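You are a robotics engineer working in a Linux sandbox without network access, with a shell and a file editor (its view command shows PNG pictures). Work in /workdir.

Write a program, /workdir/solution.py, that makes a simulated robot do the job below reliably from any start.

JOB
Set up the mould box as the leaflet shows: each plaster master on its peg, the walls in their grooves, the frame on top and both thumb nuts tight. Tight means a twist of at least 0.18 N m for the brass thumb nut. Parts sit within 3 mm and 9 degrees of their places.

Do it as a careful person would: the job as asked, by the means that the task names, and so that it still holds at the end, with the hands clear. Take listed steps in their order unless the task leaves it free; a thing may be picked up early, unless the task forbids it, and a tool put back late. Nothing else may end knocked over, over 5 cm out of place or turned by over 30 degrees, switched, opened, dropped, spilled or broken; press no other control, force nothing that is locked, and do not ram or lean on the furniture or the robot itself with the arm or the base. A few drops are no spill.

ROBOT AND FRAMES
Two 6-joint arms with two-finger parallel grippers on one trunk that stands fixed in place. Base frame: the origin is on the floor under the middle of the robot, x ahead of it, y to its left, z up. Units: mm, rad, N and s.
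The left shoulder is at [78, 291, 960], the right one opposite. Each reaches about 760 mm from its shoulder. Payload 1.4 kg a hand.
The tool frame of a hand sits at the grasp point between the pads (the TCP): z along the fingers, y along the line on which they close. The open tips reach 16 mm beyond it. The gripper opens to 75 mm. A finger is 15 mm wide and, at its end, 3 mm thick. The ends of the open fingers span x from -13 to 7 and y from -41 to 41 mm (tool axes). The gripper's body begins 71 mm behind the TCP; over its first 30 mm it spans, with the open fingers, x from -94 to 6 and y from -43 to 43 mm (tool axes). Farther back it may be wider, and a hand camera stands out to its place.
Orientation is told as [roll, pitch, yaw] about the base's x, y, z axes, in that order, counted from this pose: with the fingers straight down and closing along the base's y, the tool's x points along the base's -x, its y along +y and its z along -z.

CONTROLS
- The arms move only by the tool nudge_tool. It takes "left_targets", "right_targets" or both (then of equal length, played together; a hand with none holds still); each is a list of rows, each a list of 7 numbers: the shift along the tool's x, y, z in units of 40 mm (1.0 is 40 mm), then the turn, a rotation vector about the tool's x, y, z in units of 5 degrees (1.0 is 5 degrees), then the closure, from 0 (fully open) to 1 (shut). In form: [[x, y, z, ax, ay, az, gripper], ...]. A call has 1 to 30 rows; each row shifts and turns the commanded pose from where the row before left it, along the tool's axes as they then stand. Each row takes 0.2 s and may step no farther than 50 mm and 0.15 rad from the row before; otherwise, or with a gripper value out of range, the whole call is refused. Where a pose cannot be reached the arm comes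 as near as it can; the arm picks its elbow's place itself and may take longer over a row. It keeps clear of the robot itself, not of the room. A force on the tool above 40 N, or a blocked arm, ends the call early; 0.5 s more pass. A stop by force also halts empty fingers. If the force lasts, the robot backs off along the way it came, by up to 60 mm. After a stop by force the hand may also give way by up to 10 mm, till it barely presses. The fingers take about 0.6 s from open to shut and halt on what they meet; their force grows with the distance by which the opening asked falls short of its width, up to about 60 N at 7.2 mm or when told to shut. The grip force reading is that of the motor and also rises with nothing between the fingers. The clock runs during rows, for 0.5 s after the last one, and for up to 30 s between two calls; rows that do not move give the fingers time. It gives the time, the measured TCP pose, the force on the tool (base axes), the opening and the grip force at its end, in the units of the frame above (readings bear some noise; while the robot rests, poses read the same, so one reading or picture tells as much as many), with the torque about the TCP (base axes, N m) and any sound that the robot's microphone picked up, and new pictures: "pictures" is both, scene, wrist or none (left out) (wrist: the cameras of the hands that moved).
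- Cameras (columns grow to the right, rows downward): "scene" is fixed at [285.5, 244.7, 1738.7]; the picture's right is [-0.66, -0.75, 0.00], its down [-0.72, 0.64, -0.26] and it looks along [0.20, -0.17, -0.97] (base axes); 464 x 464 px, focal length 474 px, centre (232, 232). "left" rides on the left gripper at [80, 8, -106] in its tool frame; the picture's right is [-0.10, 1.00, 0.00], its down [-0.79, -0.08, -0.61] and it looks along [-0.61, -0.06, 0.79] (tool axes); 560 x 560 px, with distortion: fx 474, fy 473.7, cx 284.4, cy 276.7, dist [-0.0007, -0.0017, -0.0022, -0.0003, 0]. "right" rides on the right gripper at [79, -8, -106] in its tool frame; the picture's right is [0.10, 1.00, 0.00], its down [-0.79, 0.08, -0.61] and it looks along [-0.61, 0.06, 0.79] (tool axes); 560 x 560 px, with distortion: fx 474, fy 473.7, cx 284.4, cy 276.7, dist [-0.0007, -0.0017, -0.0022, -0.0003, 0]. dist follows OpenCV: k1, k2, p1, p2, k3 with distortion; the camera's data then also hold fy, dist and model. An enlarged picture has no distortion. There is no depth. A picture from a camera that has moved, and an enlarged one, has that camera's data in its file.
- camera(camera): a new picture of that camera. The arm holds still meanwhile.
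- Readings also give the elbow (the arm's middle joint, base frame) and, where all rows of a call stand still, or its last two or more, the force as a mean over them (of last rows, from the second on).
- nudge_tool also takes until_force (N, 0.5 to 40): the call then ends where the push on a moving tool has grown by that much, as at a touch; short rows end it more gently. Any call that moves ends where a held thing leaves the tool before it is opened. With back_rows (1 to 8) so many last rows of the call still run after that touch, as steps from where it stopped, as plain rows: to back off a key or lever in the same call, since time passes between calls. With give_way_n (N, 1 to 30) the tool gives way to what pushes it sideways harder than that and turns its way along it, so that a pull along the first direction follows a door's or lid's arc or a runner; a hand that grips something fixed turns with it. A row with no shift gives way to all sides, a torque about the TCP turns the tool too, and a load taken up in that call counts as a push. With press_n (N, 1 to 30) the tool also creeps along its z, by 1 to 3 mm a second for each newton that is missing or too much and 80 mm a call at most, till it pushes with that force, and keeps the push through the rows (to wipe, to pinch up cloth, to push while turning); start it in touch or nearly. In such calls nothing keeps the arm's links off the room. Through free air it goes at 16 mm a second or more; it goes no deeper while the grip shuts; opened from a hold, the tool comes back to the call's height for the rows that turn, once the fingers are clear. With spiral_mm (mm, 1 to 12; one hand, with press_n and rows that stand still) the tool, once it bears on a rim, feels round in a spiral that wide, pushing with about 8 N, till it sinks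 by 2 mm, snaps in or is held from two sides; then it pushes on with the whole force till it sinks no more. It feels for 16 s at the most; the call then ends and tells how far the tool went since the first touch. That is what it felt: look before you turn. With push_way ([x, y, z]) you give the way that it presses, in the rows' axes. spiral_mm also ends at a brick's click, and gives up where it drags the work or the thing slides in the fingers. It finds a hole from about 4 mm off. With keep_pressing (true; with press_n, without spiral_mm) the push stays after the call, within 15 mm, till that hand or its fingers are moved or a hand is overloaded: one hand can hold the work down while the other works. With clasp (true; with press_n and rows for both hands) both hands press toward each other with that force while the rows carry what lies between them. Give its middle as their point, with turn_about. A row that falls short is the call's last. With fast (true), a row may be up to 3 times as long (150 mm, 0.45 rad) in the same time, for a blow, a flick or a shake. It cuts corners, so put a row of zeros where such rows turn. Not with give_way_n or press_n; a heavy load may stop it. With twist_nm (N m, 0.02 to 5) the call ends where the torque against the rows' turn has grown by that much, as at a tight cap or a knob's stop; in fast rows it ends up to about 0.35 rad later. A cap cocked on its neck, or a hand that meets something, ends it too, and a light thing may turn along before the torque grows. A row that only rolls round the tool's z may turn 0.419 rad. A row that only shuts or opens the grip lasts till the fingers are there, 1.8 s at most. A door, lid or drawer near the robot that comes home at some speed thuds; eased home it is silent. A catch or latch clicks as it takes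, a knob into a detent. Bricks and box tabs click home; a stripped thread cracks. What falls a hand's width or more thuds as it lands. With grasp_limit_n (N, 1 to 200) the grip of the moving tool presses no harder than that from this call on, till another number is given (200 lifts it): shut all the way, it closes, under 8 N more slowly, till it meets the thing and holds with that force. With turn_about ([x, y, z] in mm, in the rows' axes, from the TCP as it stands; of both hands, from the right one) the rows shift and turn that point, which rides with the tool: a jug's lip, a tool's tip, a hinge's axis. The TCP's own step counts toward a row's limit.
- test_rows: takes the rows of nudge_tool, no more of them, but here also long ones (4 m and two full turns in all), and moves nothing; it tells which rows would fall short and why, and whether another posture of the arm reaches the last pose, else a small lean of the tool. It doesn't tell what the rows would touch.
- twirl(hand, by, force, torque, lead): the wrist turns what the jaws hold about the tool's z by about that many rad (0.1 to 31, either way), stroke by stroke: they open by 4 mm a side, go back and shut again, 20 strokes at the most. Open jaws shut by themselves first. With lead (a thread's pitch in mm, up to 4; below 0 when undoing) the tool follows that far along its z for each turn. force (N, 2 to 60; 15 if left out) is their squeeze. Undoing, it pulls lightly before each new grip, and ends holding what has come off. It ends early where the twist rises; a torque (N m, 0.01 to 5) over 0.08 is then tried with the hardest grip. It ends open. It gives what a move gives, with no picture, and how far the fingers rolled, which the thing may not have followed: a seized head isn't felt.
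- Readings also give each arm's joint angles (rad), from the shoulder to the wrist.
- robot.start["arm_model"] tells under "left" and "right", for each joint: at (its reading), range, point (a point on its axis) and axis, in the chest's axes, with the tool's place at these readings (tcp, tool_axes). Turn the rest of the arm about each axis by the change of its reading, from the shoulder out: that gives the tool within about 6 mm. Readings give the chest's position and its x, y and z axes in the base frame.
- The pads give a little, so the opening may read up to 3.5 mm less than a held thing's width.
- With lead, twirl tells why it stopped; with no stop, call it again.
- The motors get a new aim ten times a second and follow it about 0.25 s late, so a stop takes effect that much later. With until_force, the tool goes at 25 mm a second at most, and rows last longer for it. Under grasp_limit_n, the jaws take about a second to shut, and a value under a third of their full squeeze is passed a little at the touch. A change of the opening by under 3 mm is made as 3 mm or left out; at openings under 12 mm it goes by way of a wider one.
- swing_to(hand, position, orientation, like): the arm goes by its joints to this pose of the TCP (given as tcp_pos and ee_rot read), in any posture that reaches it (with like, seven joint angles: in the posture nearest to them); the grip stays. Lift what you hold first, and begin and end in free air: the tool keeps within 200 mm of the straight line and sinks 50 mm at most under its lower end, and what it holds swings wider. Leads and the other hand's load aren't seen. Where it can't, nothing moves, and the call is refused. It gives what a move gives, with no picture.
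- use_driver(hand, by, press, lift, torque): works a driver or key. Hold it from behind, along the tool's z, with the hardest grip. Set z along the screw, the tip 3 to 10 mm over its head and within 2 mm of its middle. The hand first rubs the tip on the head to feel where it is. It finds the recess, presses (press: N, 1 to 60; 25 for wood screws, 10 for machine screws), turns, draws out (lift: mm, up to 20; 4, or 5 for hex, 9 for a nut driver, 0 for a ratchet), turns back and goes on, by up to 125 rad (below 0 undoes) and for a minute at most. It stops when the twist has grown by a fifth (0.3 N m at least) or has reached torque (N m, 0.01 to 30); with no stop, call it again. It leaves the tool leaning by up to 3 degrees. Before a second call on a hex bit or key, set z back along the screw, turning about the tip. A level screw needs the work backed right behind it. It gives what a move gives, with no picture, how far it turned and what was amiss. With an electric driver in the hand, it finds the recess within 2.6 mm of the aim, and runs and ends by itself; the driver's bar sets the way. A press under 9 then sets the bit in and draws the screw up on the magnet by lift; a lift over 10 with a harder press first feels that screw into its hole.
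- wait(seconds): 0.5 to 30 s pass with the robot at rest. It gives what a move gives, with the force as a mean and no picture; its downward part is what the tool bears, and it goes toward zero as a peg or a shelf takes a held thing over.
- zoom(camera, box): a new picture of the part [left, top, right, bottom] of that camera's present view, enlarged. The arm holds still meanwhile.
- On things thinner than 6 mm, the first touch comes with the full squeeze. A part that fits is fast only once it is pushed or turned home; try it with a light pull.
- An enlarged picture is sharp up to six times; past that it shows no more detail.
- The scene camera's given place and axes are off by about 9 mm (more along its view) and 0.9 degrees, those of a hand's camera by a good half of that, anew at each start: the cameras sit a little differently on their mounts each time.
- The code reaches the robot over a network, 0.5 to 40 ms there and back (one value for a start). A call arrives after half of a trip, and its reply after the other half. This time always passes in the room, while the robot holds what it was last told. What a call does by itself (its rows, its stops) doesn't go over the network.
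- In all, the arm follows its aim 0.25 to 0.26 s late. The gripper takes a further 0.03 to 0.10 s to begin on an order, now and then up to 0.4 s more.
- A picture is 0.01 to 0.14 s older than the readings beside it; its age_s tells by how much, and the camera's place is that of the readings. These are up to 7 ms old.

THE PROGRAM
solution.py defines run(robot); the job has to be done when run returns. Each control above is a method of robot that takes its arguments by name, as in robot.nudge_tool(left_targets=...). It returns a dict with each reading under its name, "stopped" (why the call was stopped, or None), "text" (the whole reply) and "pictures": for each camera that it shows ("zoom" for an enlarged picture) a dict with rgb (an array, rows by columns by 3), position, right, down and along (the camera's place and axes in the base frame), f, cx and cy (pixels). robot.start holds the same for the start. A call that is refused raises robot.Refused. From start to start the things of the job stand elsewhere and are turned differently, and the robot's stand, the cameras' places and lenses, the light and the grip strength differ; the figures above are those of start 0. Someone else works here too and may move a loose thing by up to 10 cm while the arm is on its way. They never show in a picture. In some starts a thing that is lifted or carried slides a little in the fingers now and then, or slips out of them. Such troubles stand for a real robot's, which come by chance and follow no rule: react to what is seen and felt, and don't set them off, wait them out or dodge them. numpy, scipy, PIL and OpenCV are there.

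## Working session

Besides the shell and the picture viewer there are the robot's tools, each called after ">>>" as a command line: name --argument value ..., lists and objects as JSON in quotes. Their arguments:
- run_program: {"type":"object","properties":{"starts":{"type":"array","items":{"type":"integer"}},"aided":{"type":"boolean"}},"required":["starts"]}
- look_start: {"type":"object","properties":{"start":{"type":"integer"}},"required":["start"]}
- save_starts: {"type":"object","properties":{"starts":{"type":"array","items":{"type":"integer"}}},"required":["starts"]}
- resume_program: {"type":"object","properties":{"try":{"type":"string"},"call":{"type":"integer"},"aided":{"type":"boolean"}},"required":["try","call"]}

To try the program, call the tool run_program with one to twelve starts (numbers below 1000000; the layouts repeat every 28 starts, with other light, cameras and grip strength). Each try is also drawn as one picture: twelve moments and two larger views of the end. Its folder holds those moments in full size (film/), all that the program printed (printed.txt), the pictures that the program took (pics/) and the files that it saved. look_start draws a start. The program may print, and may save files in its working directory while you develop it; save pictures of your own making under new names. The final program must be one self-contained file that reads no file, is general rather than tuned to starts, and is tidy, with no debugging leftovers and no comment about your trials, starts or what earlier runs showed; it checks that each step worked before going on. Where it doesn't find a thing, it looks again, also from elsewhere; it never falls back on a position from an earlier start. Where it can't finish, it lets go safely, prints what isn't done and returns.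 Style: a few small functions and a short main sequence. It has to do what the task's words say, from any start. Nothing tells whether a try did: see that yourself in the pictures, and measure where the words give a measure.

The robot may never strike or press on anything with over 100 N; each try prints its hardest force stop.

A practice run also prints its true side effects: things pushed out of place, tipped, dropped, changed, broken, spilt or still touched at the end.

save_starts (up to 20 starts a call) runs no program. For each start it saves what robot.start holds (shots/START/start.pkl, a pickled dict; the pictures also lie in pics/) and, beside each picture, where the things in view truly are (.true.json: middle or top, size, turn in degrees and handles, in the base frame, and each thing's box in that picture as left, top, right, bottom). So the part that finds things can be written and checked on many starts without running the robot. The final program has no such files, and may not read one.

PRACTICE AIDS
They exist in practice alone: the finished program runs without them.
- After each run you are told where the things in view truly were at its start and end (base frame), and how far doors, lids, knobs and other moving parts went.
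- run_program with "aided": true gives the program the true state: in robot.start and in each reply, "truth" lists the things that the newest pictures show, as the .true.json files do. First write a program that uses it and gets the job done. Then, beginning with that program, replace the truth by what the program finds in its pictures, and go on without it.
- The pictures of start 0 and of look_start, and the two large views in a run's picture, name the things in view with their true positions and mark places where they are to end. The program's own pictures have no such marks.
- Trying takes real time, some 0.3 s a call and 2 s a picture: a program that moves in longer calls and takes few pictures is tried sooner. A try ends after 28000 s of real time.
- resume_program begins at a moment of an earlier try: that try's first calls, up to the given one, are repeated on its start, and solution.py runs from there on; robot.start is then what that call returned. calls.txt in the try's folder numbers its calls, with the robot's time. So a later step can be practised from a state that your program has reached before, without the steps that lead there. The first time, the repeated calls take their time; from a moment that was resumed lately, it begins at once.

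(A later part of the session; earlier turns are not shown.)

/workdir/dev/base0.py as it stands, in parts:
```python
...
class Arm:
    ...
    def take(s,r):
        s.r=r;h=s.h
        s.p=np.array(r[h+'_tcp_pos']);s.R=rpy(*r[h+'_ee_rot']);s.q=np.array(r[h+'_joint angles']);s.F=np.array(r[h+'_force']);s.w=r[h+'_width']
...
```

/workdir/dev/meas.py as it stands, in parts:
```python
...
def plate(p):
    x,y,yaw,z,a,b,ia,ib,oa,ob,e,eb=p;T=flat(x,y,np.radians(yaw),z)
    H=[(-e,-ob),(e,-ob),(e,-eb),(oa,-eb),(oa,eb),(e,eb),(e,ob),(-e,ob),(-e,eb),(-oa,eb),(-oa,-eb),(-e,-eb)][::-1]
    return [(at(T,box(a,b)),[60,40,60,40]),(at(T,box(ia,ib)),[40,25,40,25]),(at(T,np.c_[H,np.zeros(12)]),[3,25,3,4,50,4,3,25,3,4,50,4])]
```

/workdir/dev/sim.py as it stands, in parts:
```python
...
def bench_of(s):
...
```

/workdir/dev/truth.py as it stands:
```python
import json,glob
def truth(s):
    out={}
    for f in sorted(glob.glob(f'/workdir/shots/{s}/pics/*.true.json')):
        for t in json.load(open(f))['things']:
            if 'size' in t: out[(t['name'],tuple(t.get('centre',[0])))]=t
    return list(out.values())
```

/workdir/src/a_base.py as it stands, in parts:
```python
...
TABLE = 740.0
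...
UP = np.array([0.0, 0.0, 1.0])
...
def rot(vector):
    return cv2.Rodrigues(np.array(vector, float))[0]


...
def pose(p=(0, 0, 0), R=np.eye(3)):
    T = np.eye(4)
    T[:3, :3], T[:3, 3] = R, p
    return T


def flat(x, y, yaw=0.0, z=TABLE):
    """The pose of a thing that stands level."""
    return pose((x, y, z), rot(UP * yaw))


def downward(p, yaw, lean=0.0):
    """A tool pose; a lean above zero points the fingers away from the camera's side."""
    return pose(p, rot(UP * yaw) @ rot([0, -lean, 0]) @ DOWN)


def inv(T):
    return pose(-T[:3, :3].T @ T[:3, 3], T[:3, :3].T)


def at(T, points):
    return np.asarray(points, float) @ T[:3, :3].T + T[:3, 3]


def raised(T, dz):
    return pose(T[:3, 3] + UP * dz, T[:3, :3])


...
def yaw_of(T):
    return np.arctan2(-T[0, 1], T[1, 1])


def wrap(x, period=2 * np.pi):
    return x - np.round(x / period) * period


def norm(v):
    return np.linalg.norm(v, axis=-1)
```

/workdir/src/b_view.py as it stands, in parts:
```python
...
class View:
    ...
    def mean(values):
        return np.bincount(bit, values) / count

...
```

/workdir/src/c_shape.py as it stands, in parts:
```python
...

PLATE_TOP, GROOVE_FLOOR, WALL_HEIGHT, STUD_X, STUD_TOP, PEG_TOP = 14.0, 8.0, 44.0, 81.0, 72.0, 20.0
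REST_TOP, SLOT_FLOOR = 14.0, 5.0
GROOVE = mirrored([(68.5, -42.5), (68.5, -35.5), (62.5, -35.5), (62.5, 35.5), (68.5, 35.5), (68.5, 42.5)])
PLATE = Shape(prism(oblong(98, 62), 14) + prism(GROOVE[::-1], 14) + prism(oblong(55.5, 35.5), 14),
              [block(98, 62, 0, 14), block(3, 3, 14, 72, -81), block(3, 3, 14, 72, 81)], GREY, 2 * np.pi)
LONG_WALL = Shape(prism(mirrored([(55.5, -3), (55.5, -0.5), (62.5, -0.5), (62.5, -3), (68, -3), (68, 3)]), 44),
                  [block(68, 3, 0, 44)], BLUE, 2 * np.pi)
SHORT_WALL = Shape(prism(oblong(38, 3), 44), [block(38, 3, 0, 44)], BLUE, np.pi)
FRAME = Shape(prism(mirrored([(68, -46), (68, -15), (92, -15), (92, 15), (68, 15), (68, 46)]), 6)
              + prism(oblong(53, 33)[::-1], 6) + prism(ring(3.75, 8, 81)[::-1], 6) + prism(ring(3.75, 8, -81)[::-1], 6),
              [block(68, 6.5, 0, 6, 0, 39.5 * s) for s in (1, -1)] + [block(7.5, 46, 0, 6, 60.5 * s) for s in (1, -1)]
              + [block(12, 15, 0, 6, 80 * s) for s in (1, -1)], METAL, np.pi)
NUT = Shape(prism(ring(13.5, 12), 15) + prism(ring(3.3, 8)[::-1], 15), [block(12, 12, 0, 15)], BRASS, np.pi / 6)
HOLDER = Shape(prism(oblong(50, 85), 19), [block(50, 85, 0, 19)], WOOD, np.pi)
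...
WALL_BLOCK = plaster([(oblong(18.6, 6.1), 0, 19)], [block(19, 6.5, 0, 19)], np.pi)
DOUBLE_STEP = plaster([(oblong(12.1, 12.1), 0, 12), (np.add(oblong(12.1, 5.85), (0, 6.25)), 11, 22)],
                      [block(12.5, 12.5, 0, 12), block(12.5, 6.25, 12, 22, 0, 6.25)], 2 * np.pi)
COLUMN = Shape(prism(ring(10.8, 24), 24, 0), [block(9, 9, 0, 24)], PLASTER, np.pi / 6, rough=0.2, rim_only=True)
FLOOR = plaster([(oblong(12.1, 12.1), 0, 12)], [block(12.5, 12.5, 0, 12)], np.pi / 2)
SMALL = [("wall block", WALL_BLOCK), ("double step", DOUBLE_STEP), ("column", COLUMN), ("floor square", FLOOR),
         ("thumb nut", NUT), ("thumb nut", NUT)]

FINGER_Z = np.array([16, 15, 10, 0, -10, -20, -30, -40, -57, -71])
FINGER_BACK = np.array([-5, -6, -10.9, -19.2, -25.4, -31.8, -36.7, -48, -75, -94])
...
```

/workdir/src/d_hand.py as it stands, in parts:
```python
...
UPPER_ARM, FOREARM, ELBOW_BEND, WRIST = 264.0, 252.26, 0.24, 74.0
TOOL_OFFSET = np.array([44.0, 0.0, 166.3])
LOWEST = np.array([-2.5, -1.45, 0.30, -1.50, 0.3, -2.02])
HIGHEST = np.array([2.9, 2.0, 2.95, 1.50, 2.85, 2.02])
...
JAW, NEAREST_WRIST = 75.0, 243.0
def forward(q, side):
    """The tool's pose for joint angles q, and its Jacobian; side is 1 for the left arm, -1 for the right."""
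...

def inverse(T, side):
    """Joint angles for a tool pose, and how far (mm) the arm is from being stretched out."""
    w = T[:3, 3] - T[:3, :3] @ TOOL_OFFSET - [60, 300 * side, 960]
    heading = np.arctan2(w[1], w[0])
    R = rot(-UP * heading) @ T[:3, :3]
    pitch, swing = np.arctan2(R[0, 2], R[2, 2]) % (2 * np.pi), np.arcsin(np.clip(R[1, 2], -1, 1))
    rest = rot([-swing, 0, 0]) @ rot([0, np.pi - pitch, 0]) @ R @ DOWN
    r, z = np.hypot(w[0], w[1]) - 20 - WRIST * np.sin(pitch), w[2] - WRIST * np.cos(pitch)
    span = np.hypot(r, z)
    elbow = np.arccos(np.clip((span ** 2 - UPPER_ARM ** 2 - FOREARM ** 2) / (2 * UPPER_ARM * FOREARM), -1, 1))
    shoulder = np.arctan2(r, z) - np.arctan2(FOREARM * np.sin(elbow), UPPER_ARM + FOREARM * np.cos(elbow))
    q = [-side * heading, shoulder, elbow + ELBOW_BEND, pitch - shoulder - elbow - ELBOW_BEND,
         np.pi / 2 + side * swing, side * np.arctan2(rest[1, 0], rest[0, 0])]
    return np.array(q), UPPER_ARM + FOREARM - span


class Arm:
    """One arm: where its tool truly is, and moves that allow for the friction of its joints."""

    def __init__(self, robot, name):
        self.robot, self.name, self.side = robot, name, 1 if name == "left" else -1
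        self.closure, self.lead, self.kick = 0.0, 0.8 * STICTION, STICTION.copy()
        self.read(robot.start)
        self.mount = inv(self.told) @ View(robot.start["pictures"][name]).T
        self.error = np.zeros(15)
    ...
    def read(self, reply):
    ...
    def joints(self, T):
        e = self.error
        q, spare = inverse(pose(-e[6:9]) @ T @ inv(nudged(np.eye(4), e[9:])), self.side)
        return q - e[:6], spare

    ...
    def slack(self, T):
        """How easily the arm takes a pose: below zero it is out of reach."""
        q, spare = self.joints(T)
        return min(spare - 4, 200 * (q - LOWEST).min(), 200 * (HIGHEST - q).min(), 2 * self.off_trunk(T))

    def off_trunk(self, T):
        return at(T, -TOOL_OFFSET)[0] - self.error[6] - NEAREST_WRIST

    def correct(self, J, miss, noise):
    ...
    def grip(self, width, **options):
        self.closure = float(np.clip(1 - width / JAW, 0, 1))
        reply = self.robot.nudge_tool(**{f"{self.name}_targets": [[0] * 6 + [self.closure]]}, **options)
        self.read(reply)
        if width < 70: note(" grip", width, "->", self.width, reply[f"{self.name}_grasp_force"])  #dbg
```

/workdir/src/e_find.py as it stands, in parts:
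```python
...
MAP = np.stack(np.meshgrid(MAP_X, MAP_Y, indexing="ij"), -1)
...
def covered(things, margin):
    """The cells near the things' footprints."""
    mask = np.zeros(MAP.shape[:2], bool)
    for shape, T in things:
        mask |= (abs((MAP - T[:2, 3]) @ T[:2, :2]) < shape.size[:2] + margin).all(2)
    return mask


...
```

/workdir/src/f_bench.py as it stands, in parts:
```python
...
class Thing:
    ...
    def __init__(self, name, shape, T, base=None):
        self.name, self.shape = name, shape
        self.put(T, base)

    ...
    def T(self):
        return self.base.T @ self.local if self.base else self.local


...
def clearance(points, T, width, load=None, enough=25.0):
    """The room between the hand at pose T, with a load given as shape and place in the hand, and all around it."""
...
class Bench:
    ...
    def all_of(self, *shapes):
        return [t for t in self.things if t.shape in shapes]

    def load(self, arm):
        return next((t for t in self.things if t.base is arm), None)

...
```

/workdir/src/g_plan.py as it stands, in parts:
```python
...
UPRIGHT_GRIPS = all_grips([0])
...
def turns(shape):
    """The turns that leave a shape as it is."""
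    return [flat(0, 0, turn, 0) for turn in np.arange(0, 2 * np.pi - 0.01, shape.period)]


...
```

```bash
cd /workdir && mkdir -p bak && cp -r src bak/src_ctx3 && python3 - <<'EOF'
import re
def sub(path,old,new):
    s=open(path).read();assert old in s,(path,old);open(path,'w').write(s.replace(old,new))
sub('src/a_base.py','''    """The pose of a thing that stands level."""
    return pose((x, y, z), rot(UP * yaw))
''','''    """The pose of a thing that stands level, or an array of such poses."""
    x, y, c, s, z, o = np.broadcast_arrays(x, y, np.cos(yaw), np.sin(yaw), z, 0.0)
    return np.moveaxis([[c, -s, o, x], [s, c, o, y], [o, o, o + 1, z], [o, o, o, o + 1]], (0, 1), (-2, -1))
''')
sub('src/a_base.py','''    return pose(T[:3, 3] + UP * dz, T[:3, :3])''','''    return pose(UP * dz) @ T''')
sub('src/a_base.py','''    return np.arctan2(-T[0, 1], T[1, 1])''','''    return np.arctan2(-T[..., 0, 1], T[..., 1, 1])''')
s=open('src/d_hand.py').read()
a=s.index('def inverse');b=s.index('class Arm')
s=s[:a]+'''def inverse(T, side):
    """Joint angles for tool poses, and how far (mm) the arm is from being stretched out."""
    R = T[..., :3, :3]
    x, y, z = np.moveaxis(T[..., :3, 3] - R @ TOOL_OFFSET - [60, 300 * side, 960], -1, 0)
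    heading = np.arctan2(y, x)
    R = flat(0, 0, -heading)[..., :3, :3] @ R
    pitch, swing = np.arctan2(R[..., 0, 2], R[..., 2, 2]) % (2 * np.pi), np.arcsin(np.clip(R[..., 1, 2], -1, 1))
    r, z = np.hypot(x, y) - 20 - WRIST * np.sin(pitch), z - WRIST * np.cos(pitch)
    span = np.hypot(r, z)
    elbow = np.arccos(np.clip((span ** 2 - UPPER_ARM ** 2 - FOREARM ** 2) / (2 * UPPER_ARM * FOREARM), -1, 1))
    shoulder = np.arctan2(r, z) - np.arctan2(FOREARM * np.sin(elbow), UPPER_ARM + FOREARM * np.cos(elbow))
    q = [-side * heading, shoulder, elbow + ELBOW_BEND, pitch - shoulder - elbow - ELBOW_BEND,
         np.pi / 2 + side * swing, side * np.arctan2(-R[..., 1, 0], R[..., 1, 1])]
    return np.stack(q, -1), UPPER_ARM + FOREARM - span


'''+s[b:]
open('src/d_hand.py','w').write(s)
sub('src/d_hand.py','''        """How easily the arm takes a pose: below zero it is out of reach."""
        q, spare = self.joints(T)
        return min(spare - 4, 200 * (q - LOWEST).min(), 200 * (HIGHEST - q).min(), 2 * self.off_trunk(T))

    def off_trunk(self, T):
        return at(T, -TOOL_OFFSET)[0] - self.error[6] - NEAREST_WRIST
''','''        """How easily the arm takes poses: below zero they are out of reach."""
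        q, spare = self.joints(T)
        return np.min([spare - 4, 200 * np.minimum(q - LOWEST, HIGHEST - q).min(-1), 2 * self.off_trunk(T)], axis=0)

    def off_trunk(self, T):
        return T[..., 0, :] @ np.r_[-TOOL_OFFSET, 1] - self.error[6] - NEAREST_WRIST
''')
EOF
cat > dev/t1.py <<'EOF'
exec(open('/workdir/dev/sim.py').read())
r=np.random.default_rng(0);e=0
for side in (1,-1):
    Q=r.uniform([-1,-.5,.4,-1.2,.5,-2],[1,1.2,2.2,1.2,2.6,2],(200,6));T=np.array([forward(q,side)[0] for q in Q]);d=abs(inverse(T,side)[0]-Q).max(1);print((d<1e-6).mean())
for s in range(28):
    b=bench_of(s);T=b.frame.T
    out=[]
    for tilt in (0,.12,.2,.28):
        out.append([max(min(b.right.slack(U),b.right.slack(raised(U,50))+6) for x in xs for sg in (1,-1) for yaw in (0,np.pi) for u in turns(FRAME) for U in [T@u@grip((x,39.5,-5),yaw,13,0,tilt*sg).T]) for xs in ([0],[-25,0,25])])
    w=[max(min(b.left.slack(U),b.left.slack(raised(U,50))+6) for g in UPRIGHT_GRIPS[LONG_WALL] for U in [t.T@g.T]) for t in b.all_of(LONG_WALL)]
    if out[0][0]<25 or min(w)<15: print(s,np.array(out).round().astype(int).tolist(),'walls',np.round(w))
EOF
python3 dev/t1.py
```

```text
0.96
0.9
0 [[95, 102], [122, 130], [141, 149], [160, 160]] walls [ 6. 46.]
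2 [[60, 60], [83, 89], [98, 103], [117, 123]] walls [-12.  30.]
6 [[-6, 3], [31, 33], [51, 53], [71, 73]] walls [-57. -16.]
7 [[46, 50], [52, 63], [70, 79], [89, 98]] walls [-80. -39.]
8 [[18, 19], [48, 49], [68, 69], [77, 88]] walls [-15.   7.]
9 [[62, 63], [91, 92], [109, 109], [116, 124]] walls [-22.  19.]
11 [[-45, -37], [-17, -12], [-6, 10], [17, 25]] walls [36. 66.]
12 [[27, 28], [57, 58], [77, 78], [83, 88]] walls [-54. -13.]
13 [[39, 50], [65, 77], [83, 95], [100, 113]] walls [-18.  23.]
14 [[30, 47], [51, 69], [64, 83], [77, 96]] walls [-86. -45.]
16 [[115, 115], [125, 137], [125, 138], [126, 139]] walls [10. 31.]
18 [[8, 8], [38, 38], [58, 58], [78, 78]] walls [ 5. 24.]
22 [[-67, -63], [-38, -33], [-19, -14], [-6, 6]] walls [-6. 41.]
23 [[78, 78], [100, 104], [120, 120], [128, 133]] walls [-6. 36.]
25 [[16, 26], [36, 49], [53, 66], [70, 84]] walls [-6. 28.]
27 [[-15, -1], [5, 23], [19, 37], [32, 51]] walls [38. 75.]
```

```bash
cd /workdir && cat > src/g_plan.py <<'EOF'


# ---------------------------------------------------------------- grips and plans

Grip = collections.namedtuple("Grip", "T width extra cost")
Plan = collections.namedtuple("Plan", "cost arm grip start goal")
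TIPS = np.array([(6, 0, 16), (-5, 0, 16), (-11, 0, 10), (-19, 0, 0)])
PAD = np.array([-1, 0, 10])
RELEASE, HOPELESS = 8.0, 20.0
SEATS = [(WALL_BLOCK, flat(-26, 17, 0, PLATE_TOP)), (DOUBLE_STEP, flat(28, 15, 0, PLATE_TOP)),
         (COLUMN, flat(24, -19, 0, PLATE_TOP)), (FLOOR, flat(-28, -16, 0, PLATE_TOP)),
         (LONG_WALL, flat(0, 39, 0, GROOVE_FLOOR)), (LONG_WALL, flat(0, -39, np.pi, GROOVE_FLOOR)),
         (SHORT_WALL, flat(-59, 0, np.pi / 2, GROOVE_FLOOR)), (SHORT_WALL, flat(59, 0, np.pi / 2, GROOVE_FLOOR)),
         (FRAME, flat(0, 0, 0, WALL_TOP)), (NUT, flat(-STUD_X, 0, 0, FRAME_TOP)), (NUT, flat(STUD_X, 0, 0, FRAME_TOP))]


def grip(point, yaw, width, lean=0.0, cost=0.0, extra=20.0):
    """A tool pose on a thing: the pads' middle is over the point and their lowest corner is at its height."""
    R = downward((0, 0, 0), yaw, lean)[:3, :3]
    p = np.r_[point[:2] - (R @ PAD)[:2], point[2] - (TIPS @ R[2]).min()]
    return Grip(pose(p, R), width, extra, cost + 2 * abs(lean))


def small_grips(sides, low, high, leans):
    return [grip((0, 0, z), yaw, width, lean, cost + (z > low)) for yaw, width, cost in sides
            for lean in leans for z in ({low, high} if lean > 0.6 else {low})]


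def all_grips(leans):
    """For each shape, its grips apart from those that its symmetry gives."""
    quarter, both = np.pi / 2, (0, np.pi)
    return {WALL_BLOCK: small_grips([(0, 13, 0), (quarter, 38, 0.5)], 4, 8, leans),
            DOUBLE_STEP: small_grips([(k * quarter, 25, 0.3 * (1 - k % 2)) for k in range(4)], 3, 4, leans),
            COLUMN: small_grips([(0, 21, 0)], 6, 12, leans),
            FLOOR: small_grips([(0, 25, 0)], 3, 4, leans),
            NUT: small_grips([(0, 26, 0)], 5, 7, leans),
            LONG_WALL: [grip((16, 0, 27), np.pi, 6), grip((-16, 0, 27), 0, 6)],
            SHORT_WALL: [grip((8, 0, 29), np.pi, 6)],
            FRAME: [grip((0, 39.5, z), yaw, 13, 0, 2 * (z > 0)) for yaw in both for z in (-5, 1)]
            + [grip((72.5, 0, -4), quarter + yaw, 39, lean, 2) for yaw in both for lean in (0.3, 0.45, 0.6)],
            PLATE: [grip((x, 52.25 * s, 9.5), yaw, 19.5, 0, abs(x) / 50, 4.5) for x in (-45, 0, 45) for s in (1, -1) for yaw in both]
            + [grip((80.25 * s, 0, 9.5), quarter + yaw, 35.5, 0, 1, 4.5) for s in (1, -1) for yaw in both]}


SEATING_GRIPS = all_grips([0])
FETCHING_GRIPS = all_grips([0, -0.25, 0.25, 0.45, 0.62, 0.72, 0.8, 0.87, 0.94])


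def turns(shape):
    """The turns that leave a shape as it is."""
    return flat(0, 0, np.arange(0, 2 * np.pi - 0.01, shape.period), 0)


def reach_cost(arm, T):
    """What it costs to come down to tool poses: more near the end of the reach, and hopeless beyond it."""
    slack = np.minimum(arm.slack(T), arm.slack(raised(T, 50)) + 6)
    return np.where(slack > 0, 4 * np.exp(-abs(slack) / 12), HOPELESS - slack / 3)


def least_reach_cost(arm, shape, T, g):
    return np.min([reach_cost(arm, T @ turn @ g.T) for turn in turns(shape)], axis=0)


def room_above(points, T, width):
    return min(clearance(points, raised(T, dz), width, enough=12) for dz in (0, 25, 60))


def effort(arm, T, width, points):
    """The cost of coming down to a tool pose among other things."""
    cost = float(reach_cost(arm, T))
    if cost >= HOPELESS:
        return cost
    room = room_above(points, T, width) if at(T, TIPS)[:, 2].min() > TABLE else 0
    return cost + (8 * np.exp(-room / 3) if room > 1.5 else HOPELESS)


def easiest(arm, shape, T, held, width, points):
    """The cost and the pose of the like-looking turn of pose T that is easiest for a grip."""
    return min(((effort(arm, T @ turn @ held, width, points), T @ turn) for turn in turns(shape)), key=lambda o: o[0])


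def ways(bench, thing, T, grips, *without):
    """For each arm and grip, the cost of holding a thing at pose T, and the turn of T to take."""
    points = bench.points(thing, *without)
    for arm, g in itertools.product(bench.arms, grips[thing.shape]):
        cost, U = easiest(arm, thing.shape, T, g.T, g.width + min(g.extra, 11), points)
        yield Plan(cost + g.cost, arm, g, U, U)


def cheapest(plans):
    return min(plans, key=lambda plan: plan.cost, default=Plan(np.inf, *[None] * 4))


def direct_plan(bench, thing, goal):
    """The cheapest way to take a thing to a goal in one grip."""
    pairs = zip(ways(bench, thing, thing.T, SEATING_GRIPS), ways(bench, thing, goal, SEATING_GRIPS))
    return cheapest(pick._replace(cost=pick.cost + place.cost, goal=place.goal) for pick, place in pairs)


def relay_plan(bench, thing, goal, keep_clear=()):
    """The cheapest way to take a thing to a free spot from which it can go to the goal in one grip."""
    radius = norm(thing.shape.size[:2])
    free = ~covered([(t.shape, t.T) for t in bench.things if t is not thing] + list(keep_clear), radius + 22)
    free &= (MAP[..., 0] > bench.mat[0, 0] + radius + 5) & (MAP[..., 0] < 540) & (abs(MAP[..., 1]) < 400)
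    x, y = MAP[::8, ::8][free[::8, ::8]].T
    spots = flat(x[:, None], y[:, None], np.arange(0, 2 * np.pi, np.pi / 9)).reshape(-1, 4, 4)
    crowded = cKDTree(bench.points(thing)[:, :2]).query(spots[:, :2, 3])[0] - radius
    onward = np.min([way.cost + least_reach_cost(way.arm, thing.shape, spots, way.grip)
                     for way in ways(bench, thing, goal, SEATING_GRIPS)], axis=0)
    onward += norm(spots[:, :2, 3] - thing.T[:2, 3]) / 200 + 12 * np.exp(-crowded / 12)
    plans, points = [], bench.points(thing)
    for pick in sorted(ways(bench, thing, thing.T, FETCHING_GRIPS), key=lambda way: way.cost)[:8]:
        costs = onward + reach_cost(pick.arm, spots @ pick.grip.T) + abs(wrap(yaw_of(spots) - yaw_of(pick.start))) / 3
        for k in np.argsort(costs)[:60:3]:
            put = effort(pick.arm, spots[k] @ pick.grip.T, pick.grip.width + RELEASE, points)
            if max(put, pick.cost) < HOPELESS:
                plans.append(pick._replace(cost=pick.cost + costs[k] + put, goal=spots[k]))
    return cheapest(plans)


def slides(start, goals, count=9):
    """Level poses along the way from a start to each goal."""
    share = np.linspace(0, 1, count)
    x, y, z = np.moveaxis(start[:3, 3] + share[:, None] * (goals[..., None, :3, 3] - start[:3, 3]), -1, 0)
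    return flat(x, y, yaw_of(start) + share * wrap(yaw_of(goals) - yaw_of(start))[..., None], z)


def room_beside(shape, poses, points):
    """How far points lie outside a shape's footprint, for each pose and point."""
    local = (points[:, :2] - poses[..., None, :2, 3]) @ poses[..., :2, :2]
    return (abs(local) - shape.size[:2]).max(-1)


def drag_plan(bench, body, handle, goals, costs):
    """The best way to slide a body by a handle to one of the goals, and the small things that are in its way."""
    small = [t for t in bench.loose() if t.shape in SMALL_SHAPES]
    riders = [t for t in bench.things if body in (t, t.base)]
    big = bench.points(*small, *riders)
    big = np.unique(big[big[:, 2] < TABLE + 25, :2] // 12, axis=0) * 12 + 6
    paths = slides(body.T, goals)
    room = np.array([room_beside(body.shape, path, big).min(-1, initial=99) for path in paths])
    costs = costs + 100 * (room.min(1) < np.minimum(room[:, 0] - 2, 14)) + 4 * np.exp(-room[:, -1] / 12)
    swept = room_beside(body.shape, paths, np.array([t.T[:3, 3] for t in small]).reshape(-1, 3)).min(1) < 34
    plans, points = [], bench.points(*small, *riders)
    for way in ways(bench, handle, handle.T, SEATING_GRIPS, *small):
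        tools = paths @ inv(body.T) @ way.start @ way.grip.T
        reach = reach_cost(way.arm, tools).max(1)
        total = way.cost + costs + reach + 1.5 * swept.sum(1) + 1e3 * (np.maximum(reach, way.cost) >= HOPELESS)
        k = total.argmin()
        if total[k] < 1e3 and min(room_above(points, T, way.grip.width + RELEASE) for T in tools[k, 1:]) > 6:
            plans.append((way._replace(cost=total[k], goal=goals[k]), list(itertools.compress(small, swept[k]))))
    return min(plans, key=lambda plan: plan[0].cost, default=(cheapest([]), []))


def seating_cost(bench, plates):
    """For poses of the plate, what it costs to bring the parts that are not yet on it to their seats."""
    total = 0
    for shape, seat in bench.open_seats():
        thing = next(t for t in bench.loose() if t.shape is shape)
        far = [norm(thing.T[:2, 3] - (60, 300 * arm.side)) for arm in bench.arms]
        change = 2 if shape in SMALL_SHAPES else 4 * HOPELESS
        total += np.min([least_reach_cost(arm, shape, plates @ seat, g) + g.cost + change * (d > max(min(far), 480))
                         for arm, d in zip(bench.arms, far) for g in SEATING_GRIPS[shape]], axis=0)
    return total


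def station_plan(bench):
    """How to slide the plate to where the hands reach all its seats well."""
    T = bench.plate.T
    x, y, turn = (a.ravel() for a in np.meshgrid(np.arange(320, 520, 20), np.arange(-20, 180, 20), np.arange(-5, 6) * 0.22))
    goals = flat(x, y, yaw_of(T) + turn)[x > bench.mat[0, 0] + 80]
    moved = norm(goals[:, :2, 3] - T[:2, 3]) / 150 + abs(wrap(yaw_of(goals) - yaw_of(T)))
    return drag_plan(bench, bench.plate, bench.plate, goals, seating_cost(bench, goals) + moved)
EOF
python3 - <<'EOF'
def sub(path,old,new):
    s=open(path).read();assert old in s,(path,old);open(path,'w').write(s.replace(old,new))
sub('src/c_shape.py','''PLATE_TOP, GROOVE_FLOOR, WALL_HEIGHT, STUD_X, STUD_TOP, PEG_TOP = 14.0, 8.0, 44.0, 81.0, 72.0, 20.0
REST_TOP, SLOT_FLOOR = 14.0, 5.0''','''GROOVE_FLOOR, PLATE_TOP, PEG_TOP, WALL_TOP, FRAME_TOP, STUD_TOP = 8.0, 14.0, 20.0, 52.0, 58.0, 72.0
STUD_X, REST_TOP, SLOT_FLOOR = 81.0, 14.0, 5.0''')
sub('src/c_shape.py','''         ("thumb nut", NUT), ("thumb nut", NUT)]
''','''         ("thumb nut", NUT), ("thumb nut", NUT)]
SMALL_SHAPES = {shape for _, shape in SMALL}
''')
sub('src/f_bench.py','''        self.name, self.shape = name, shape
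''','''        self.name, self.shape, self.seat = name, shape, None
''')
sub('src/f_bench.py','''    def load(self, arm):''','''    def loose(self):
        return [t for t in self.things if t.seat is None]

    def open_seats(self):
        return [(shape, seat) for shape, seat in SEATS if not any(t.seat is seat for t in self.things)]

    def load(self, arm):''')
EOF
cat > dev/t2.py <<'EOF'
exec(open('/workdir/dev/sim.py').read())
def d(T): return '(%d,%d,%d)'%(*T[:2,3],np.degrees(yaw_of(T)))
def lean(g): return round(float(np.arccos(-g.T[2,2])),2)
def relay(b,t,goal,keep=()):
    p=relay_plan(b,t,goal,keep)
    if not p.arm: out.append('NO RELAY '+t.name);return False
    out.append('%s>%s%s l%g c%.0f'%(t.name[:7],p.arm.name[0],d(p.goal),lean(p.grip),p.cost));t.put(p.goal);return True
def seat_of(b,t): return b.plate.T@next(s for sh,s in b.open_seats() if sh is t.shape)
def drag(b,body,p,sw,G):
    if sw:
        keep=[(body.shape,T) for T in slides(body.T,p.goal)]
        t=min(sw,key=lambda t:t.T[0,3]);return relay(b,t,G@next(s for sh,s in b.open_seats() if sh is t.shape),keep)
    out.append('DRAG %s %s%s->%s c%.0f'%(body.name,p.arm.name[0],d(body.T),d(p.goal),p.cost));body.put(p.goal);return True
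for s in map(int,sys.argv[1:]):
    t0=time.time();b=bench_of(s);out=[]
    for _ in range(8):
        now=seating_cost(b,b.plate.T)
        if now<12: break
        p,sw=station_plan(b)
        if p.cost>now-3: out.append('stay %.0f vs %.0f'%(now,p.cost));break
        if not drag(b,b.plate,p,sw,p.goal): break
    out.append('|%.0f|'%seating_cost(b,b.plate.T));home=b.holder.T
    for sh,seat in SEATS:
        for _ in range(5):
            p,t=min(((direct_plan(b,t,b.plate.T@seat),t) for t in b.loose() if t.shape is sh),key=lambda o:o[0].cost)
            if p.cost<8 or (sh not in SMALL_SHAPES and sh is not LONG_WALL and p.cost<20): break
            if sh is LONG_WALL:
                goals=b.holder.T@flat(0,-np.arange(20,130,10.),0,0);rel=[inv(b.holder.T)@w.T for w in b.loose() if w.shape is sh]
                c=sum(np.min([least_reach_cost(b.left,sh,goals@r,g) for g in SEATING_GRIPS[sh]],0) for r in rel)*3+np.arange(11)/5
                q,sw=drag_plan(b,b.holder,b.all_of(SHORT_WALL)[0],goals,c)
                if not q.arm or not drag(b,b.holder,q,sw,b.plate.T): out.append('NO HOLDER');break
            elif not relay(b,t,b.plate.T@seat): break
        out.append('%s:%s%.0f%s'%(t.name[:5],p.arm.name[0].upper(),p.cost,' LEAN%g'%lean(p.grip) if lean(p.grip) else ''));t.put(p.goal,b.plate);t.seat=seat
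    print(s,'%.0fs'%(time.time()-t0),'; '.join(out),flush=True)
EOF
export OMP_NUM_THREADS=1; (python3 dev/t2.py $(seq 0 13) > /tmp/a.txt 2>&1 &  python3 dev/t2.py $(seq 14 27) > /tmp/b.txt 2>&1; wait); cat /tmp/a.txt /tmp/b.txt
```

```text
0 27s thumb n>l(296,-28,-120) l0 c1; DRAG plate l(478,140,0)->(340,80,0) c2; |0|; wall :L2; double >l(328,244,180) l0 c4; doubl:L3; colum:R2; floor:R3; long :L2; long :L3; short w>l(328,292,100) l0 c21; short w>l(328,292,100) l0 c20; short w>l(328,292,100) l0 c20; short w>l(328,292,100) l0 c20; short w>l(328,292,100) l0 c20; short:L20; short w>l(328,292,100) l0 c21; short w>l(328,292,100) l0 c20; short w>l(328,292,100) l0 c20; short w>l(328,292,100) l0 c20; short w>l(328,292,100) l0 c20; short:L20; frame:R1; thumb:R2; thumb n>r(360,-60,20) l0.25 c4; thumb:L2
1 11s |8|; wall :L4; doubl:L4; colum:L1; floor s>r(232,-124,20) l0.25 c5; floor:L6; DRAG holder l(383,354,-123)->(366,365,-123) c0; DRAG holder l(366,365,-123)->(349,376,-123) c0; DRAG holder l(349,376,-123)->(333,387,-123) c0; DRAG holder l(333,387,-123)->(316,398,-123) c0; DRAG holder l(316,398,-123)->(299,409,-123) c0; long :L20; DRAG holder l(299,409,-123)->(282,420,-123) c0; DRAG holder l(282,420,-123)->(266,431,-123) c0; DRAG holder l(266,431,-123)->(249,442,-123) c0; DRAG holder l(249,442,-123)->(232,453,-123) c2; NO HOLDER; long :L40; short w>l(248,260,-120) l0 c26; short w>l(248,260,-120) l0 c23; short w>l(248,260,-120) l0 c23; short w>l(248,260,-120) l0 c23; short w>l(248,260,-120) l0 c23; short:L23; NO RELAY short wall; short:L61; frame:L8 LEAN0.3; thumb:L2; thumb:L2
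2 30s floor s>l(328,36,40) l0 c1; column>l(360,260,-100) l0 c1; thumb n>l(344,356,59) l0 c2; DRAG plate l(544,107,-79)->(400,120,-53) c3; |1|; wall bl>l(536,228,-120) l0.8 c7; wall :L2; NO RELAY double step; doubl:L57; colum:L1; floor:L3; long :L3; DRAG holder l(524,355,-71)->(476,340,-71) c2; long :L1; short w>l(504,212,80) l0 c22; short w>l(344,-92,20) l0 c26; short w>l(504,212,-100) l0 c21; short w>l(504,212,-100) l0 c21; short w>l(504,212,-100) l0 c21; short:L20; short w>r(344,-108,-160) l0 c22; short w>r(344,-108,-160) l0 c22; short w>r(344,-108,-160) l0 c22; short w>r(344,-108,-160) l0 c22; short w>r(344,-108,-160) l0 c22; short:L21; frame:R1; thumb:L2; thumb:L2
3 9s |0|; wall :L2; doubl:L4; colum:L1; floor:L3; DRAG holder l(420,425,-118)->(402,434,-118) c0; DRAG holder l(402,434,-118)->(384,443,-118) c0; DRAG holder l(384,443,-118)->(367,453,-118) c0; DRAG holder l(367,453,-118)->(349,462,-118) c0; DRAG holder l(349,462,-118)->(331,472,-118) c0; long :L20; long :L1; short w>l(264,340,-120) l0 c21; short w>l(264,212,-120) l0 c22; short w>l(264,212,-120) l0 c20; short w>l(264,212,-120) l0 c20; short w>l(264,212,-120) l0 c20; short:L20; short w>l(264,340,-120) l0 c20; short w>l(264,340,-120) l0 c20; short w>l(264,340,-120) l0 c20; short w>l(264,340,-120) l0 c20; short w>l(264,340,-120) l0 c20; short:L20; frame:L1; thumb:L2; thumb:L2
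4 8s |5|; wall :L2; doubl:L3; colum:L2; floor:L3; long :L2; long :L1; short w>l(280,388,-100) l0 c21; short w>l(280,388,-100) l0 c20; short w>l(280,388,-100) l0 c20; short w>l(280,388,-100) l0 c20; short w>l(280,388,-100) l0 c20; short:L20; short w>l(280,388,-100) l0 c21; short w>l(280,388,-100) l0 c20; short w>l(280,388,-100) l0 c20; short w>l(280,388,-100) l0 c20; short w>l(280,388,-100) l0 c20; short:L20; frame:R8 LEAN0.3; thumb:L2; thumb:L2
5 9s DRAG plate l(454,145,127)->(340,60,127) c1; |0|; wall :L4; doubl:L3; colum:R2; floor:R3; DRAG holder l(465,370,-89)->(445,370,-89) c0; DRAG holder l(445,370,-89)->(425,370,-89) c0; DRAG holder l(425,370,-89)->(405,370,-89) c0; DRAG holder l(405,370,-89)->(385,369,-89) c0; DRAG holder l(385,369,-89)->(365,369,-89) c0; long :L20; DRAG holder l(365,369,-89)->(345,369,-89) c0; DRAG holder l(345,369,-89)->(325,369,-89) c0; DRAG holder l(325,369,-89)->(305,368,-89) c0; DRAG holder l(305,368,-89)->(285,368,-89) c0; DRAG holder l(285,368,-89)->(265,368,-89) c1; long :L20; short w>l(248,228,119) l0 c22; short w>l(248,228,119) l0 c21; short w>l(248,228,119) l0 c21; short w>l(248,228,119) l0 c21; short w>l(248,228,119) l0 c21; short:L20; NO RELAY short wall; short:L58; frame:R1; thumb:R2; thumb:R3
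6 15s thumb n>l(328,196,59) l0 c1; DRAG plate l(512,43,-92)->(400,60,-41) c5; |2|; NO RELAY wall block; wall :L64; doubl:L3; colum:L1; floor:R3; DRAG holder l(566,264,-91)->(456,267,-91) c3; long :L2; long :L1; short w>l(344,388,100) l0 c22; short w>l(344,388,-80) l0 c21; short w>l(344,388,-80) l0 c21; short w>l(344,388,-80) l0 c21; short w>l(344,388,-80) l0 c21; short:L20; short w>l(344,388,100) l0 c22; short w>l(344,388,-80) l0 c21; short w>l(344,388,-80) l0 c21; short w>l(344,388,-80) l0 c21; short w>l(344,388,-80) l0 c21; short:L20; frame:R9 LEAN0.45; thumb:L2; thumb:R2
7 11s thumb n>l(376,244,-80) l0 c1; DRAG plate l(539,142,-76)->(400,100,-63) c6; |4|; wall :L2; doubl:L3; colum:R6; floor:R4; NO HOLDER; long :L35; NO HOLDER; long :L49; short w>l(408,372,100) l0 c21; short w>l(408,372,100) l0 c20; short w>l(408,372,100) l0 c20; short w>l(408,372,100) l0 c20; short w>l(408,372,100) l0 c20; short:L20; NO RELAY short wall; short:L42; frame:R1; thumb:L2; thumb:R2
8 21s double >l(328,164,160) l0 c1; thumb n>l(408,228,80) l0 c1; column>l(328,260,80) l0 c1; DRAG plate l(583,66,87)->(400,40,74) c7; |2|; wall :L3; doubl:L3; colum:L2; floor:L4; long :L5; DRAG holder l(539,342,-113)->(456,379,-113) c2; long :L1; short w>l(344,292,-120) l0 c22; short w>l(344,292,-120) l0 c22; short w>l(344,292,-120) l0 c22; short w>l(344,292,-120) l0 c22; short w>l(344,292,-120) l0 c22; short:L21; short w>l(344,292,-120) l0 c22; short w>l(344,292,-120) l0 c21; short w>l(344,292,-120) l0 c21; short w>l(344,292,-120) l0 c21; short w>l(344,292,-120) l0 c21; short:L20; frame:R4; thumb:R2; thumb:L2
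9 10s DRAG plate l(437,70,-83)->(340,0,-146) c3; |1|; wall bl>l(488,388,20) l0.62 c5; wall :L2; doubl:L4; colum:R1; floor:L3; long :L3; DRAG holder l(530,258,-101)->(461,272,-101) c1; long :L1; short w>l(296,340,-100) l0 c21; short w>l(472,132,-100) l0 c21; short w>l(296,340,-100) l0 c21; short w>l(296,340,-100) l0 c21; short w>l(296,340,-100) l0 c21; short:L20; short w>l(472,132,-100) l0 c21; short w>l(472,132,-100) l0 c21; short w>l(472,132,-100) l0 c21; short w>l(472,132,-100) l0 c21; short w>l(472,132,-100) l0 c21; short:L20; frame:R1; thumb:R2; thumb:R2
10 9s |3|; wall :L3; doubl:L4; colum:L4; floor s>l(488,84,-40) l0.45 c5; floor:L3; long :L3; DRAG holder l(474,365,-93)->(454,366,-93) c0; DRAG holder l(454,366,-93)->(434,367,-93) c0; DRAG holder l(434,367,-93)->(414,368,-93) c0; DRAG holder l(414,368,-93)->(394,370,-93) c0; DRAG holder l(394,370,-93)->(374,371,-93) c0; long :L20; short w>l(536,308,-80) l0 c22; short w>l(296,-28,-140) l0 c23; short w>r(296,-28,-140) l0 c21; short w>r(296,-28,-140) l0 c21; short w>r(296,-28,-140) l0 c21; short:L20; short w>l(536,308,-80) l0 c21; short w>l(536,308,-80) l0 c21; short w>l(536,308,-80) l0 c21; short w>l(536,308,-80) l0 c21; short w>l(536,308,-80) l0 c21; short:L20; frame:R8 LEAN0.3; thumb:L2; thumb:L2
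11 20s thumb n>l(344,260,40) l0 c1; DRAG plate l(503,167,-96)->(400,120,-58) c2; |0|; wall bl>l(520,276,-100) l0.72 c7; wall :L2; double >l(520,260,0) l0.62 c6; doubl:L3; colum:L1; floor s>l(520,228,-20) l0.72 c6; floor:L3; long :L2; long :L1; short w>l(488,276,-100) l0 c21; short w>l(536,180,-100) l0 c24; short w>l(488,292,80) l0 c21; short w>l(488,292,80) l0 c21; short w>l(488,292,80) l0 c21; short:L20; short w>l(504,260,-100) l0 c22; short w>l(504,260,80) l0 c20; short w>l(504,260,80) l0 c20; short w>l(504,260,80) l0 c20; short w>l(504,260,80) l0 c20; short:L20; frame:R9 LEAN0.6; thumb:L2; thumb:R3
12 14s column>r(392,-172,40) l0.45 c3; DRAG plate l(451,157,-9)->(400,40,-34) c3; |2|; wall bl>r(472,-204,80) l0.62 c5; wall :R3; doubl:L3; colum:R2; floor:R3; DRAG holder l(564,305,-90)->(464,305,-90) c3; long :L2; long :L1; short w>l(488,164,80) l0 c21; short w>l(424,180,80) l0 c23; short w>l(424,180,80) l0 c22; short w>l(424,180,80) l0 c22; short w>l(424,180,80) l0 c22; short:L20; short w>l(488,164,-100) l0 c21; short w>l(488,164,-100) l0 c21; short w>l(488,164,-100) l0 c21; short w>l(488,164,-100) l0 c21; short w>l(488,164,-100) l0 c21; short:L21; frame:R1; thumb:R2; thumb:R2
13 12s |3|; wall :L4; doubl:L4; NO RELAY column; colum:L71; floor s>l(536,148,0) l0.62 c6; floor:L4; long :L2; DRAG holder l(522,389,-83)->(462,382,-83) c2; long :L1; short w>l(296,388,-80) l0 c22; short w>l(296,388,-80) l0 c21; short w>l(296,388,-80) l0 c21; short w>l(296,388,-80) l0 c21; short w>l(296,388,-80) l0 c21; short:L20; short w>l(296,388,-80) l0 c22; short w>l(296,388,-80) l0 c21; short w>l(296,388,-80) l0 c21; short w>l(296,388,-80) l0 c21; short w>l(296,388,-80) l0 c21; short:L20; frame:R8 LEAN0.3; thumb:L2; thumb:L2
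14 21s thumb n>r(280,-76,-40) l0 c1; wall bl>l(296,180,-80) l0 c2; DRAG plate r(542,27,-136)->(340,80,-148) c4; |1|; wall :L3; doubl:L3; colum:R1; floor:R3; NO HOLDER; long :L39; NO HOLDER; long :L49; short w>l(408,292,-80) l0 c21; short w>l(408,292,100) l0 c20; short w>l(408,292,100) l0 c20; short w>l(408,292,100) l0 c20; short w>l(408,292,100) l0 c20; short:L20; NO RELAY short wall; short:L42; frame:R9 LEAN0.45; thumb:L2; thumb:R2
15 34s floor s>l(280,228,-20) l0 c2; thumb n>r(296,-124,140) l0 c2; wall bl>l(280,308,-40) l0 c2; DRAG plate l(495,108,-91)->(340,20,-154) c3; |0|; wall :L2; doubl:L3; column>l(520,164,0) l0.62 c3; colum:L1; floor:L3; long :L2; long :L1; short w>l(360,196,-100) l0 c21; short w>l(360,196,80) l0 c21; short w>l(360,196,80) l0 c21; short w>l(360,196,80) l0 c21; short w>l(360,196,80) l0 c21; short:L20; short w>l(440,196,-100) l0 c21; short w>l(440,196,80) l0 c21; short w>l(440,196,80) l0 c21; short w>l(440,196,80) l0 c21; short w>l(440,196,80) l0 c21; short:L20; frame:R1; thumb:L2; thumb:R2
16 22s column>l(280,180,40) l0 c2; thumb n>l(344,308,-40) l0 c1; DRAG plate l(545,117,-94)->(380,80,-56) c3; |0|; wall :L2; doubl:L3; colum:L1; floor:R3; long :L2; long :L2; short w>l(296,388,119) l0 c22; short w>l(296,388,119) l0 c21; short w>l(296,388,119) l0 c21; short w>l(296,388,119) l0 c21; short w>l(296,388,119) l0 c21; short:L20; short w>l(504,180,80) l0 c22; short w>l(504,164,-100) l0 c21; short w>l(504,164,-100) l0 c21; short w>l(504,164,-100) l0 c21; short w>l(504,164,-100) l0 c21; short:L20; frame:R1; thumb:L2; thumb:L2
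17 20s column>l(296,148,20) l0 c1; double >r(296,-236,-160) l0 c2; DRAG plate l(464,34,101)->(340,20,101) c2; |0|; wall :L3; doubl:R3; colum:L1; floor:R3; DRAG holder l(444,258,-56)->(427,247,-56) c1; DRAG holder l(427,247,-56)->(410,236,-56) c1; DRAG holder l(410,236,-56)->(394,225,-56) c102; DRAG holder l(394,225,-56)->(377,214,-56) c103; DRAG holder l(377,214,-56)->(360,203,-56) c104; long :R49; DRAG holder l(360,203,-56)->(343,192,-56) c106; DRAG holder l(343,192,-56)->(327,181,-56) c111; DRAG holder l(327,181,-56)->(310,170,-56) c118; DRAG holder l(310,170,-56)->(293,159,-56) c124; DRAG holder l(293,159,-56)->(277,148,-56) c24; long :L20; short w>l(248,308,119) l0 c21; short w>l(248,308,119) l0 c20; short w>l(248,308,119) l0 c20; short w>l(248,308,119) l0 c20; short w>l(248,308,119) l0 c20; short:L20; short w>l(248,308,119) l0 c22; short w>l(248,308,119) l0 c20; short w>l(248,308,119) l0 c20; short w>l(248,308,119) l0 c20; short w>l(248,308,119) l0 c20; short:L20; frame:R1; thumb:R2; thumb:R2
18 17s double >r(472,-220,-160) l0 c2; column>l(392,132,40) l0 c1; DRAG plate r(520,-43,89)->(340,0,89) c3; |1|; wall :L4; doubl:R3; colum:L1; floor:R3; DRAG holder l(511,232,-73)->(443,213,-73) c2; DRAG holder l(443,213,-73)->(424,207,-73) c1; DRAG holder l(424,207,-73)->(405,201,-73) c1; DRAG holder l(405,201,-73)->(386,196,-73) c1; DRAG holder l(386,196,-73)->(367,190,-73) c1; long :L42; DRAG holder l(367,190,-73)->(347,185,-73) c102; DRAG holder l(347,185,-73)->(328,179,-73) c2; DRAG holder l(328,179,-73)->(309,174,-73) c2; DRAG holder l(309,174,-73)->(290,168,-73) c2; DRAG holder l(290,168,-73)->(271,162,-73) c2; long :L20; short w>l(296,324,100) l0 c22; short w>l(296,324,100) l0 c21; short w>l(296,324,100) l0 c21; short w>l(296,324,100) l0 c21; short w>l(296,324,100) l0 c21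; short:L21; NO RELAY short wall; short:L47; frame:R3; thumb:R2; thumb:R2
19 19s thumb n>r(360,-124,100) l0 c1; wall bl>l(248,68,-40) l0 c1; DRAG plate l(519,94,34)->(320,-20,34) c3; |0|; wall :L2; doubl:L3; colum:R1; floor:R3; long :L2; long :L1; short w>l(440,148,100) l0 c21; short w>l(248,180,119) l0 c21; short w>l(440,148,100) l0 c20; short w>l(440,148,100) l0 c20; short w>l(440,148,100) l0 c20; short:L20; short w>l(248,180,119) l0 c21; short w>l(248,180,119) l0 c21; short w>l(248,180,119) l0 c21; short w>l(248,180,119) l0 c21; short w>l(248,180,119) l0 c21; short:L20; frame:R1; thumb:R2; thumb:L2
20 10s DRAG plate l(461,106,102)->(400,100,139) c2; |1|; wall bl>l(248,212,-59) l0 c3; wall :L3; doubl:L3; colum:L1; floor:L3; DRAG holder l(449,299,-78)->(430,295,-78) c1; DRAG holder l(430,295,-78)->(410,291,-78) c1; DRAG holder l(410,291,-78)->(391,287,-78) c1; DRAG holder l(391,287,-78)->(371,283,-78) c1; DRAG holder l(371,283,-78)->(352,279,-78) c1; long :L20; DRAG holder l(352,279,-78)->(332,275,-78) c1; DRAG holder l(332,275,-78)->(312,271,-78) c1; DRAG holder l(312,271,-78)->(293,267,-78) c1; DRAG holder l(293,267,-78)->(273,263,-78) c1; DRAG holder l(273,263,-78)->(254,259,-78) c2; long :L20; short w>l(440,292,100) l0 c22; short w>l(440,292,100) l0 c20; short w>l(440,292,100) l0 c20; short w>l(440,292,100) l0 c20; short w>l(440,292,100) l0 c20; short:L20; NO RELAY short wall; short:L61; frame:R1; thumb:L2; thumb:R4
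21 7s |3|; wall :L3; double >l(280,308,0) l0.45 c6; doubl:L3; colum:L1; floor:L3; long :L3; DRAG holder l(381,403,-102)->(361,408,-102) c0; DRAG holder l(361,408,-102)->(342,412,-102) c0; DRAG holder l(342,412,-102)->(322,416,-102) c0; DRAG holder l(322,416,-102)->(303,420,-102) c0; DRAG holder l(303,420,-102)->(283,425,-102) c0; long :L21; short w>l(456,356,-100) l0 c21; short w>l(456,356,-100) l0 c20; short w>l(456,356,-100) l0 c20; short w>l(456,356,-100) l0 c20; short w>l(456,356,-100) l0 c20; short:L20; NO RELAY short wall; short:L41; frame:L7 LEAN0.3; thumb:L2; thumb:L2
22 24s floor s>l(328,36,-100) l0 c1; wall bl>l(360,292,-40) l0 c1; thumb n>l(376,-28,-140) l0 c2; DRAG plate l(541,218,-94)->(400,120,-56) c3; |1|; wall :L2; doubl:L4; colum:L3; floor:L3; long :L2; DRAG holder l(496,447,-90)->(456,447,-90) c1; long :L1; short w>l(344,308,-100) l0 c21; short w>l(344,308,-100) l0 c20; short w>l(344,308,-100) l0 c20; short w>l(344,308,-100) l0 c20; short w>l(344,308,-100) l0 c20; short:L20; short w>l(456,308,-100) l0 c21; short w>l(456,308,-100) l0 c21; short w>l(456,308,-100) l0 c21; short w>l(456,308,-100) l0 c21; short w>l(456,308,-100) l0 c21; short:L20; frame:R11 LEAN0.6; thumb:L2; thumb n>l(520,228,-20) l0.8 c5; thumb:L2
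23 17s column>l(280,84,40) l0 c2; double >l(296,180,160) l0 c2; DRAG plate l(525,41,80)->(340,0,29) c3; |0|; wall :L2; doubl:L3; colum:R1; floor:R3; long :L2; DRAG holder l(509,249,-97)->(449,257,-97) c1; long :L1; short w>l(296,388,100) l0 c21; short w>l(296,388,-80) l0 c20; short w>l(296,388,-80) l0 c20; short w>l(296,388,-80) l0 c20; short w>l(296,388,-80) l0 c20; short:L20; short w>l(296,148,80) l0 c21; short w>l(296,148,80) l0 c21; short w>l(296,148,80) l0 c21; short w>l(296,148,80) l0 c21; short w>l(296,148,80) l0 c21; short:L20; frame:R1; thumb:R2; thumb:R2
24 15s |5|; wall :L3; double >l(264,292,180) l0.25 c4; doubl:L3; column>r(328,-76,20) l0.45 c4; colum:L1; floor s>l(232,212,0) l0.25 c6; floor:L6; long :L2; long :L1; short w>l(280,292,-80) l0 c21; short w>l(360,292,-80) l0 c22; short w>l(360,292,100) l0 c21; short w>l(360,292,100) l0 c21; short w>l(360,292,100) l0 c21; short:L20; short w>l(280,292,100) l0 c20; short w>l(280,292,100) l0 c20; short w>l(280,292,100) l0 c20; short w>l(280,292,100) l0 c20; short w>l(280,292,100) l0 c20; short:L20; frame:L8 LEAN0.3; thumb:L2; thumb:L2
25 19s double >l(328,260,-140) l0 c1; DRAG plate l(501,188,-77)->(400,80,-64) c4; |3|; wall :L2; doubl:L3; column>l(520,196,-20) l0.72 c4; colum:L1; floor s>l(520,228,-20) l0.8 c8; floor:L3; DRAG holder l(492,449,-115)->(429,479,-115) c2; DRAG holder l(429,479,-115)->(411,487,-115) c0; DRAG holder l(411,487,-115)->(393,496,-115) c0; DRAG holder l(393,496,-115)->(375,504,-115) c0; DRAG holder l(375,504,-115)->(357,513,-115) c0; long :L45; long :L1; short w>l(344,356,-120) l0 c21; short w>l(344,356,-120) l0 c20; short w>l(344,356,-120) l0 c20; short w>l(344,356,-120) l0 c20; short w>l(344,356,-120) l0 c20; short:L20; NO RELAY short wall; short:L40; frame:R2; thumb n>r(328,-76,-59) l0 c3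; thumb:L2; thumb:R2
26 8s |5|; wall :L3; doubl:L4; colum:L1; floor s>r(360,-12,100) l0 c4; floor:L3; DRAG holder l(488,328,-81)->(459,324,-81) c1; DRAG holder l(459,324,-81)->(439,321,-81) c1; DRAG holder l(439,321,-81)->(419,318,-81) c1; DRAG holder l(419,318,-81)->(399,315,-81) c1; DRAG holder l(399,315,-81)->(380,312,-81) c1; long :L20; DRAG holder l(380,312,-81)->(360,309,-81) c1; DRAG holder l(360,309,-81)->(340,306,-81) c1; DRAG holder l(340,306,-81)->(310,302,-81) c1; DRAG holder l(310,302,-81)->(290,299,-81) c0; DRAG holder l(290,299,-81)->(271,297,-81) c0; long :L20; short w>l(456,356,100) l0 c21; short w>l(456,356,100) l0 c20; short w>l(456,356,100) l0 c20; short w>l(456,356,100) l0 c20; short w>l(456,356,100) l0 c20; short:L20; NO RELAY short wall; short:L51; frame:R8 LEAN0.3; thumb:L2; thumb:R2
27 35s column>l(280,148,40) l0 c1; floor s>r(328,-76,80) l0 c1; thumb n>r(440,-172,40) l0.25 c2; wall bl>l(280,228,-59) l0.25 c3; DRAG plate l(584,69,88)->(360,60,75) c7; |2|; wall :L3; double >l(296,276,-20) l0 c4; doubl:L3; colum:L1; floor:R3; long :L4; long :L1; short w>l(328,388,100) l0 c21; short w>l(328,388,-80) l0 c20; short w>l(328,388,-80) l0 c20; short w>l(328,388,-80) l0 c20; short w>l(328,388,-80) l0 c20; short:L20; short w>l(344,388,100) l0 c21; short w>l(344,388,-80) l0 c20; short w>l(344,388,-80) l0 c20; short w>l(344,388,-80) l0 c20; short w>l(344,388,-80) l0 c20; short:L20; frame:R8 LEAN0.3; thumb:R2; thumb n>r(312,-108,-40) l0 c3; thumb:L2
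```

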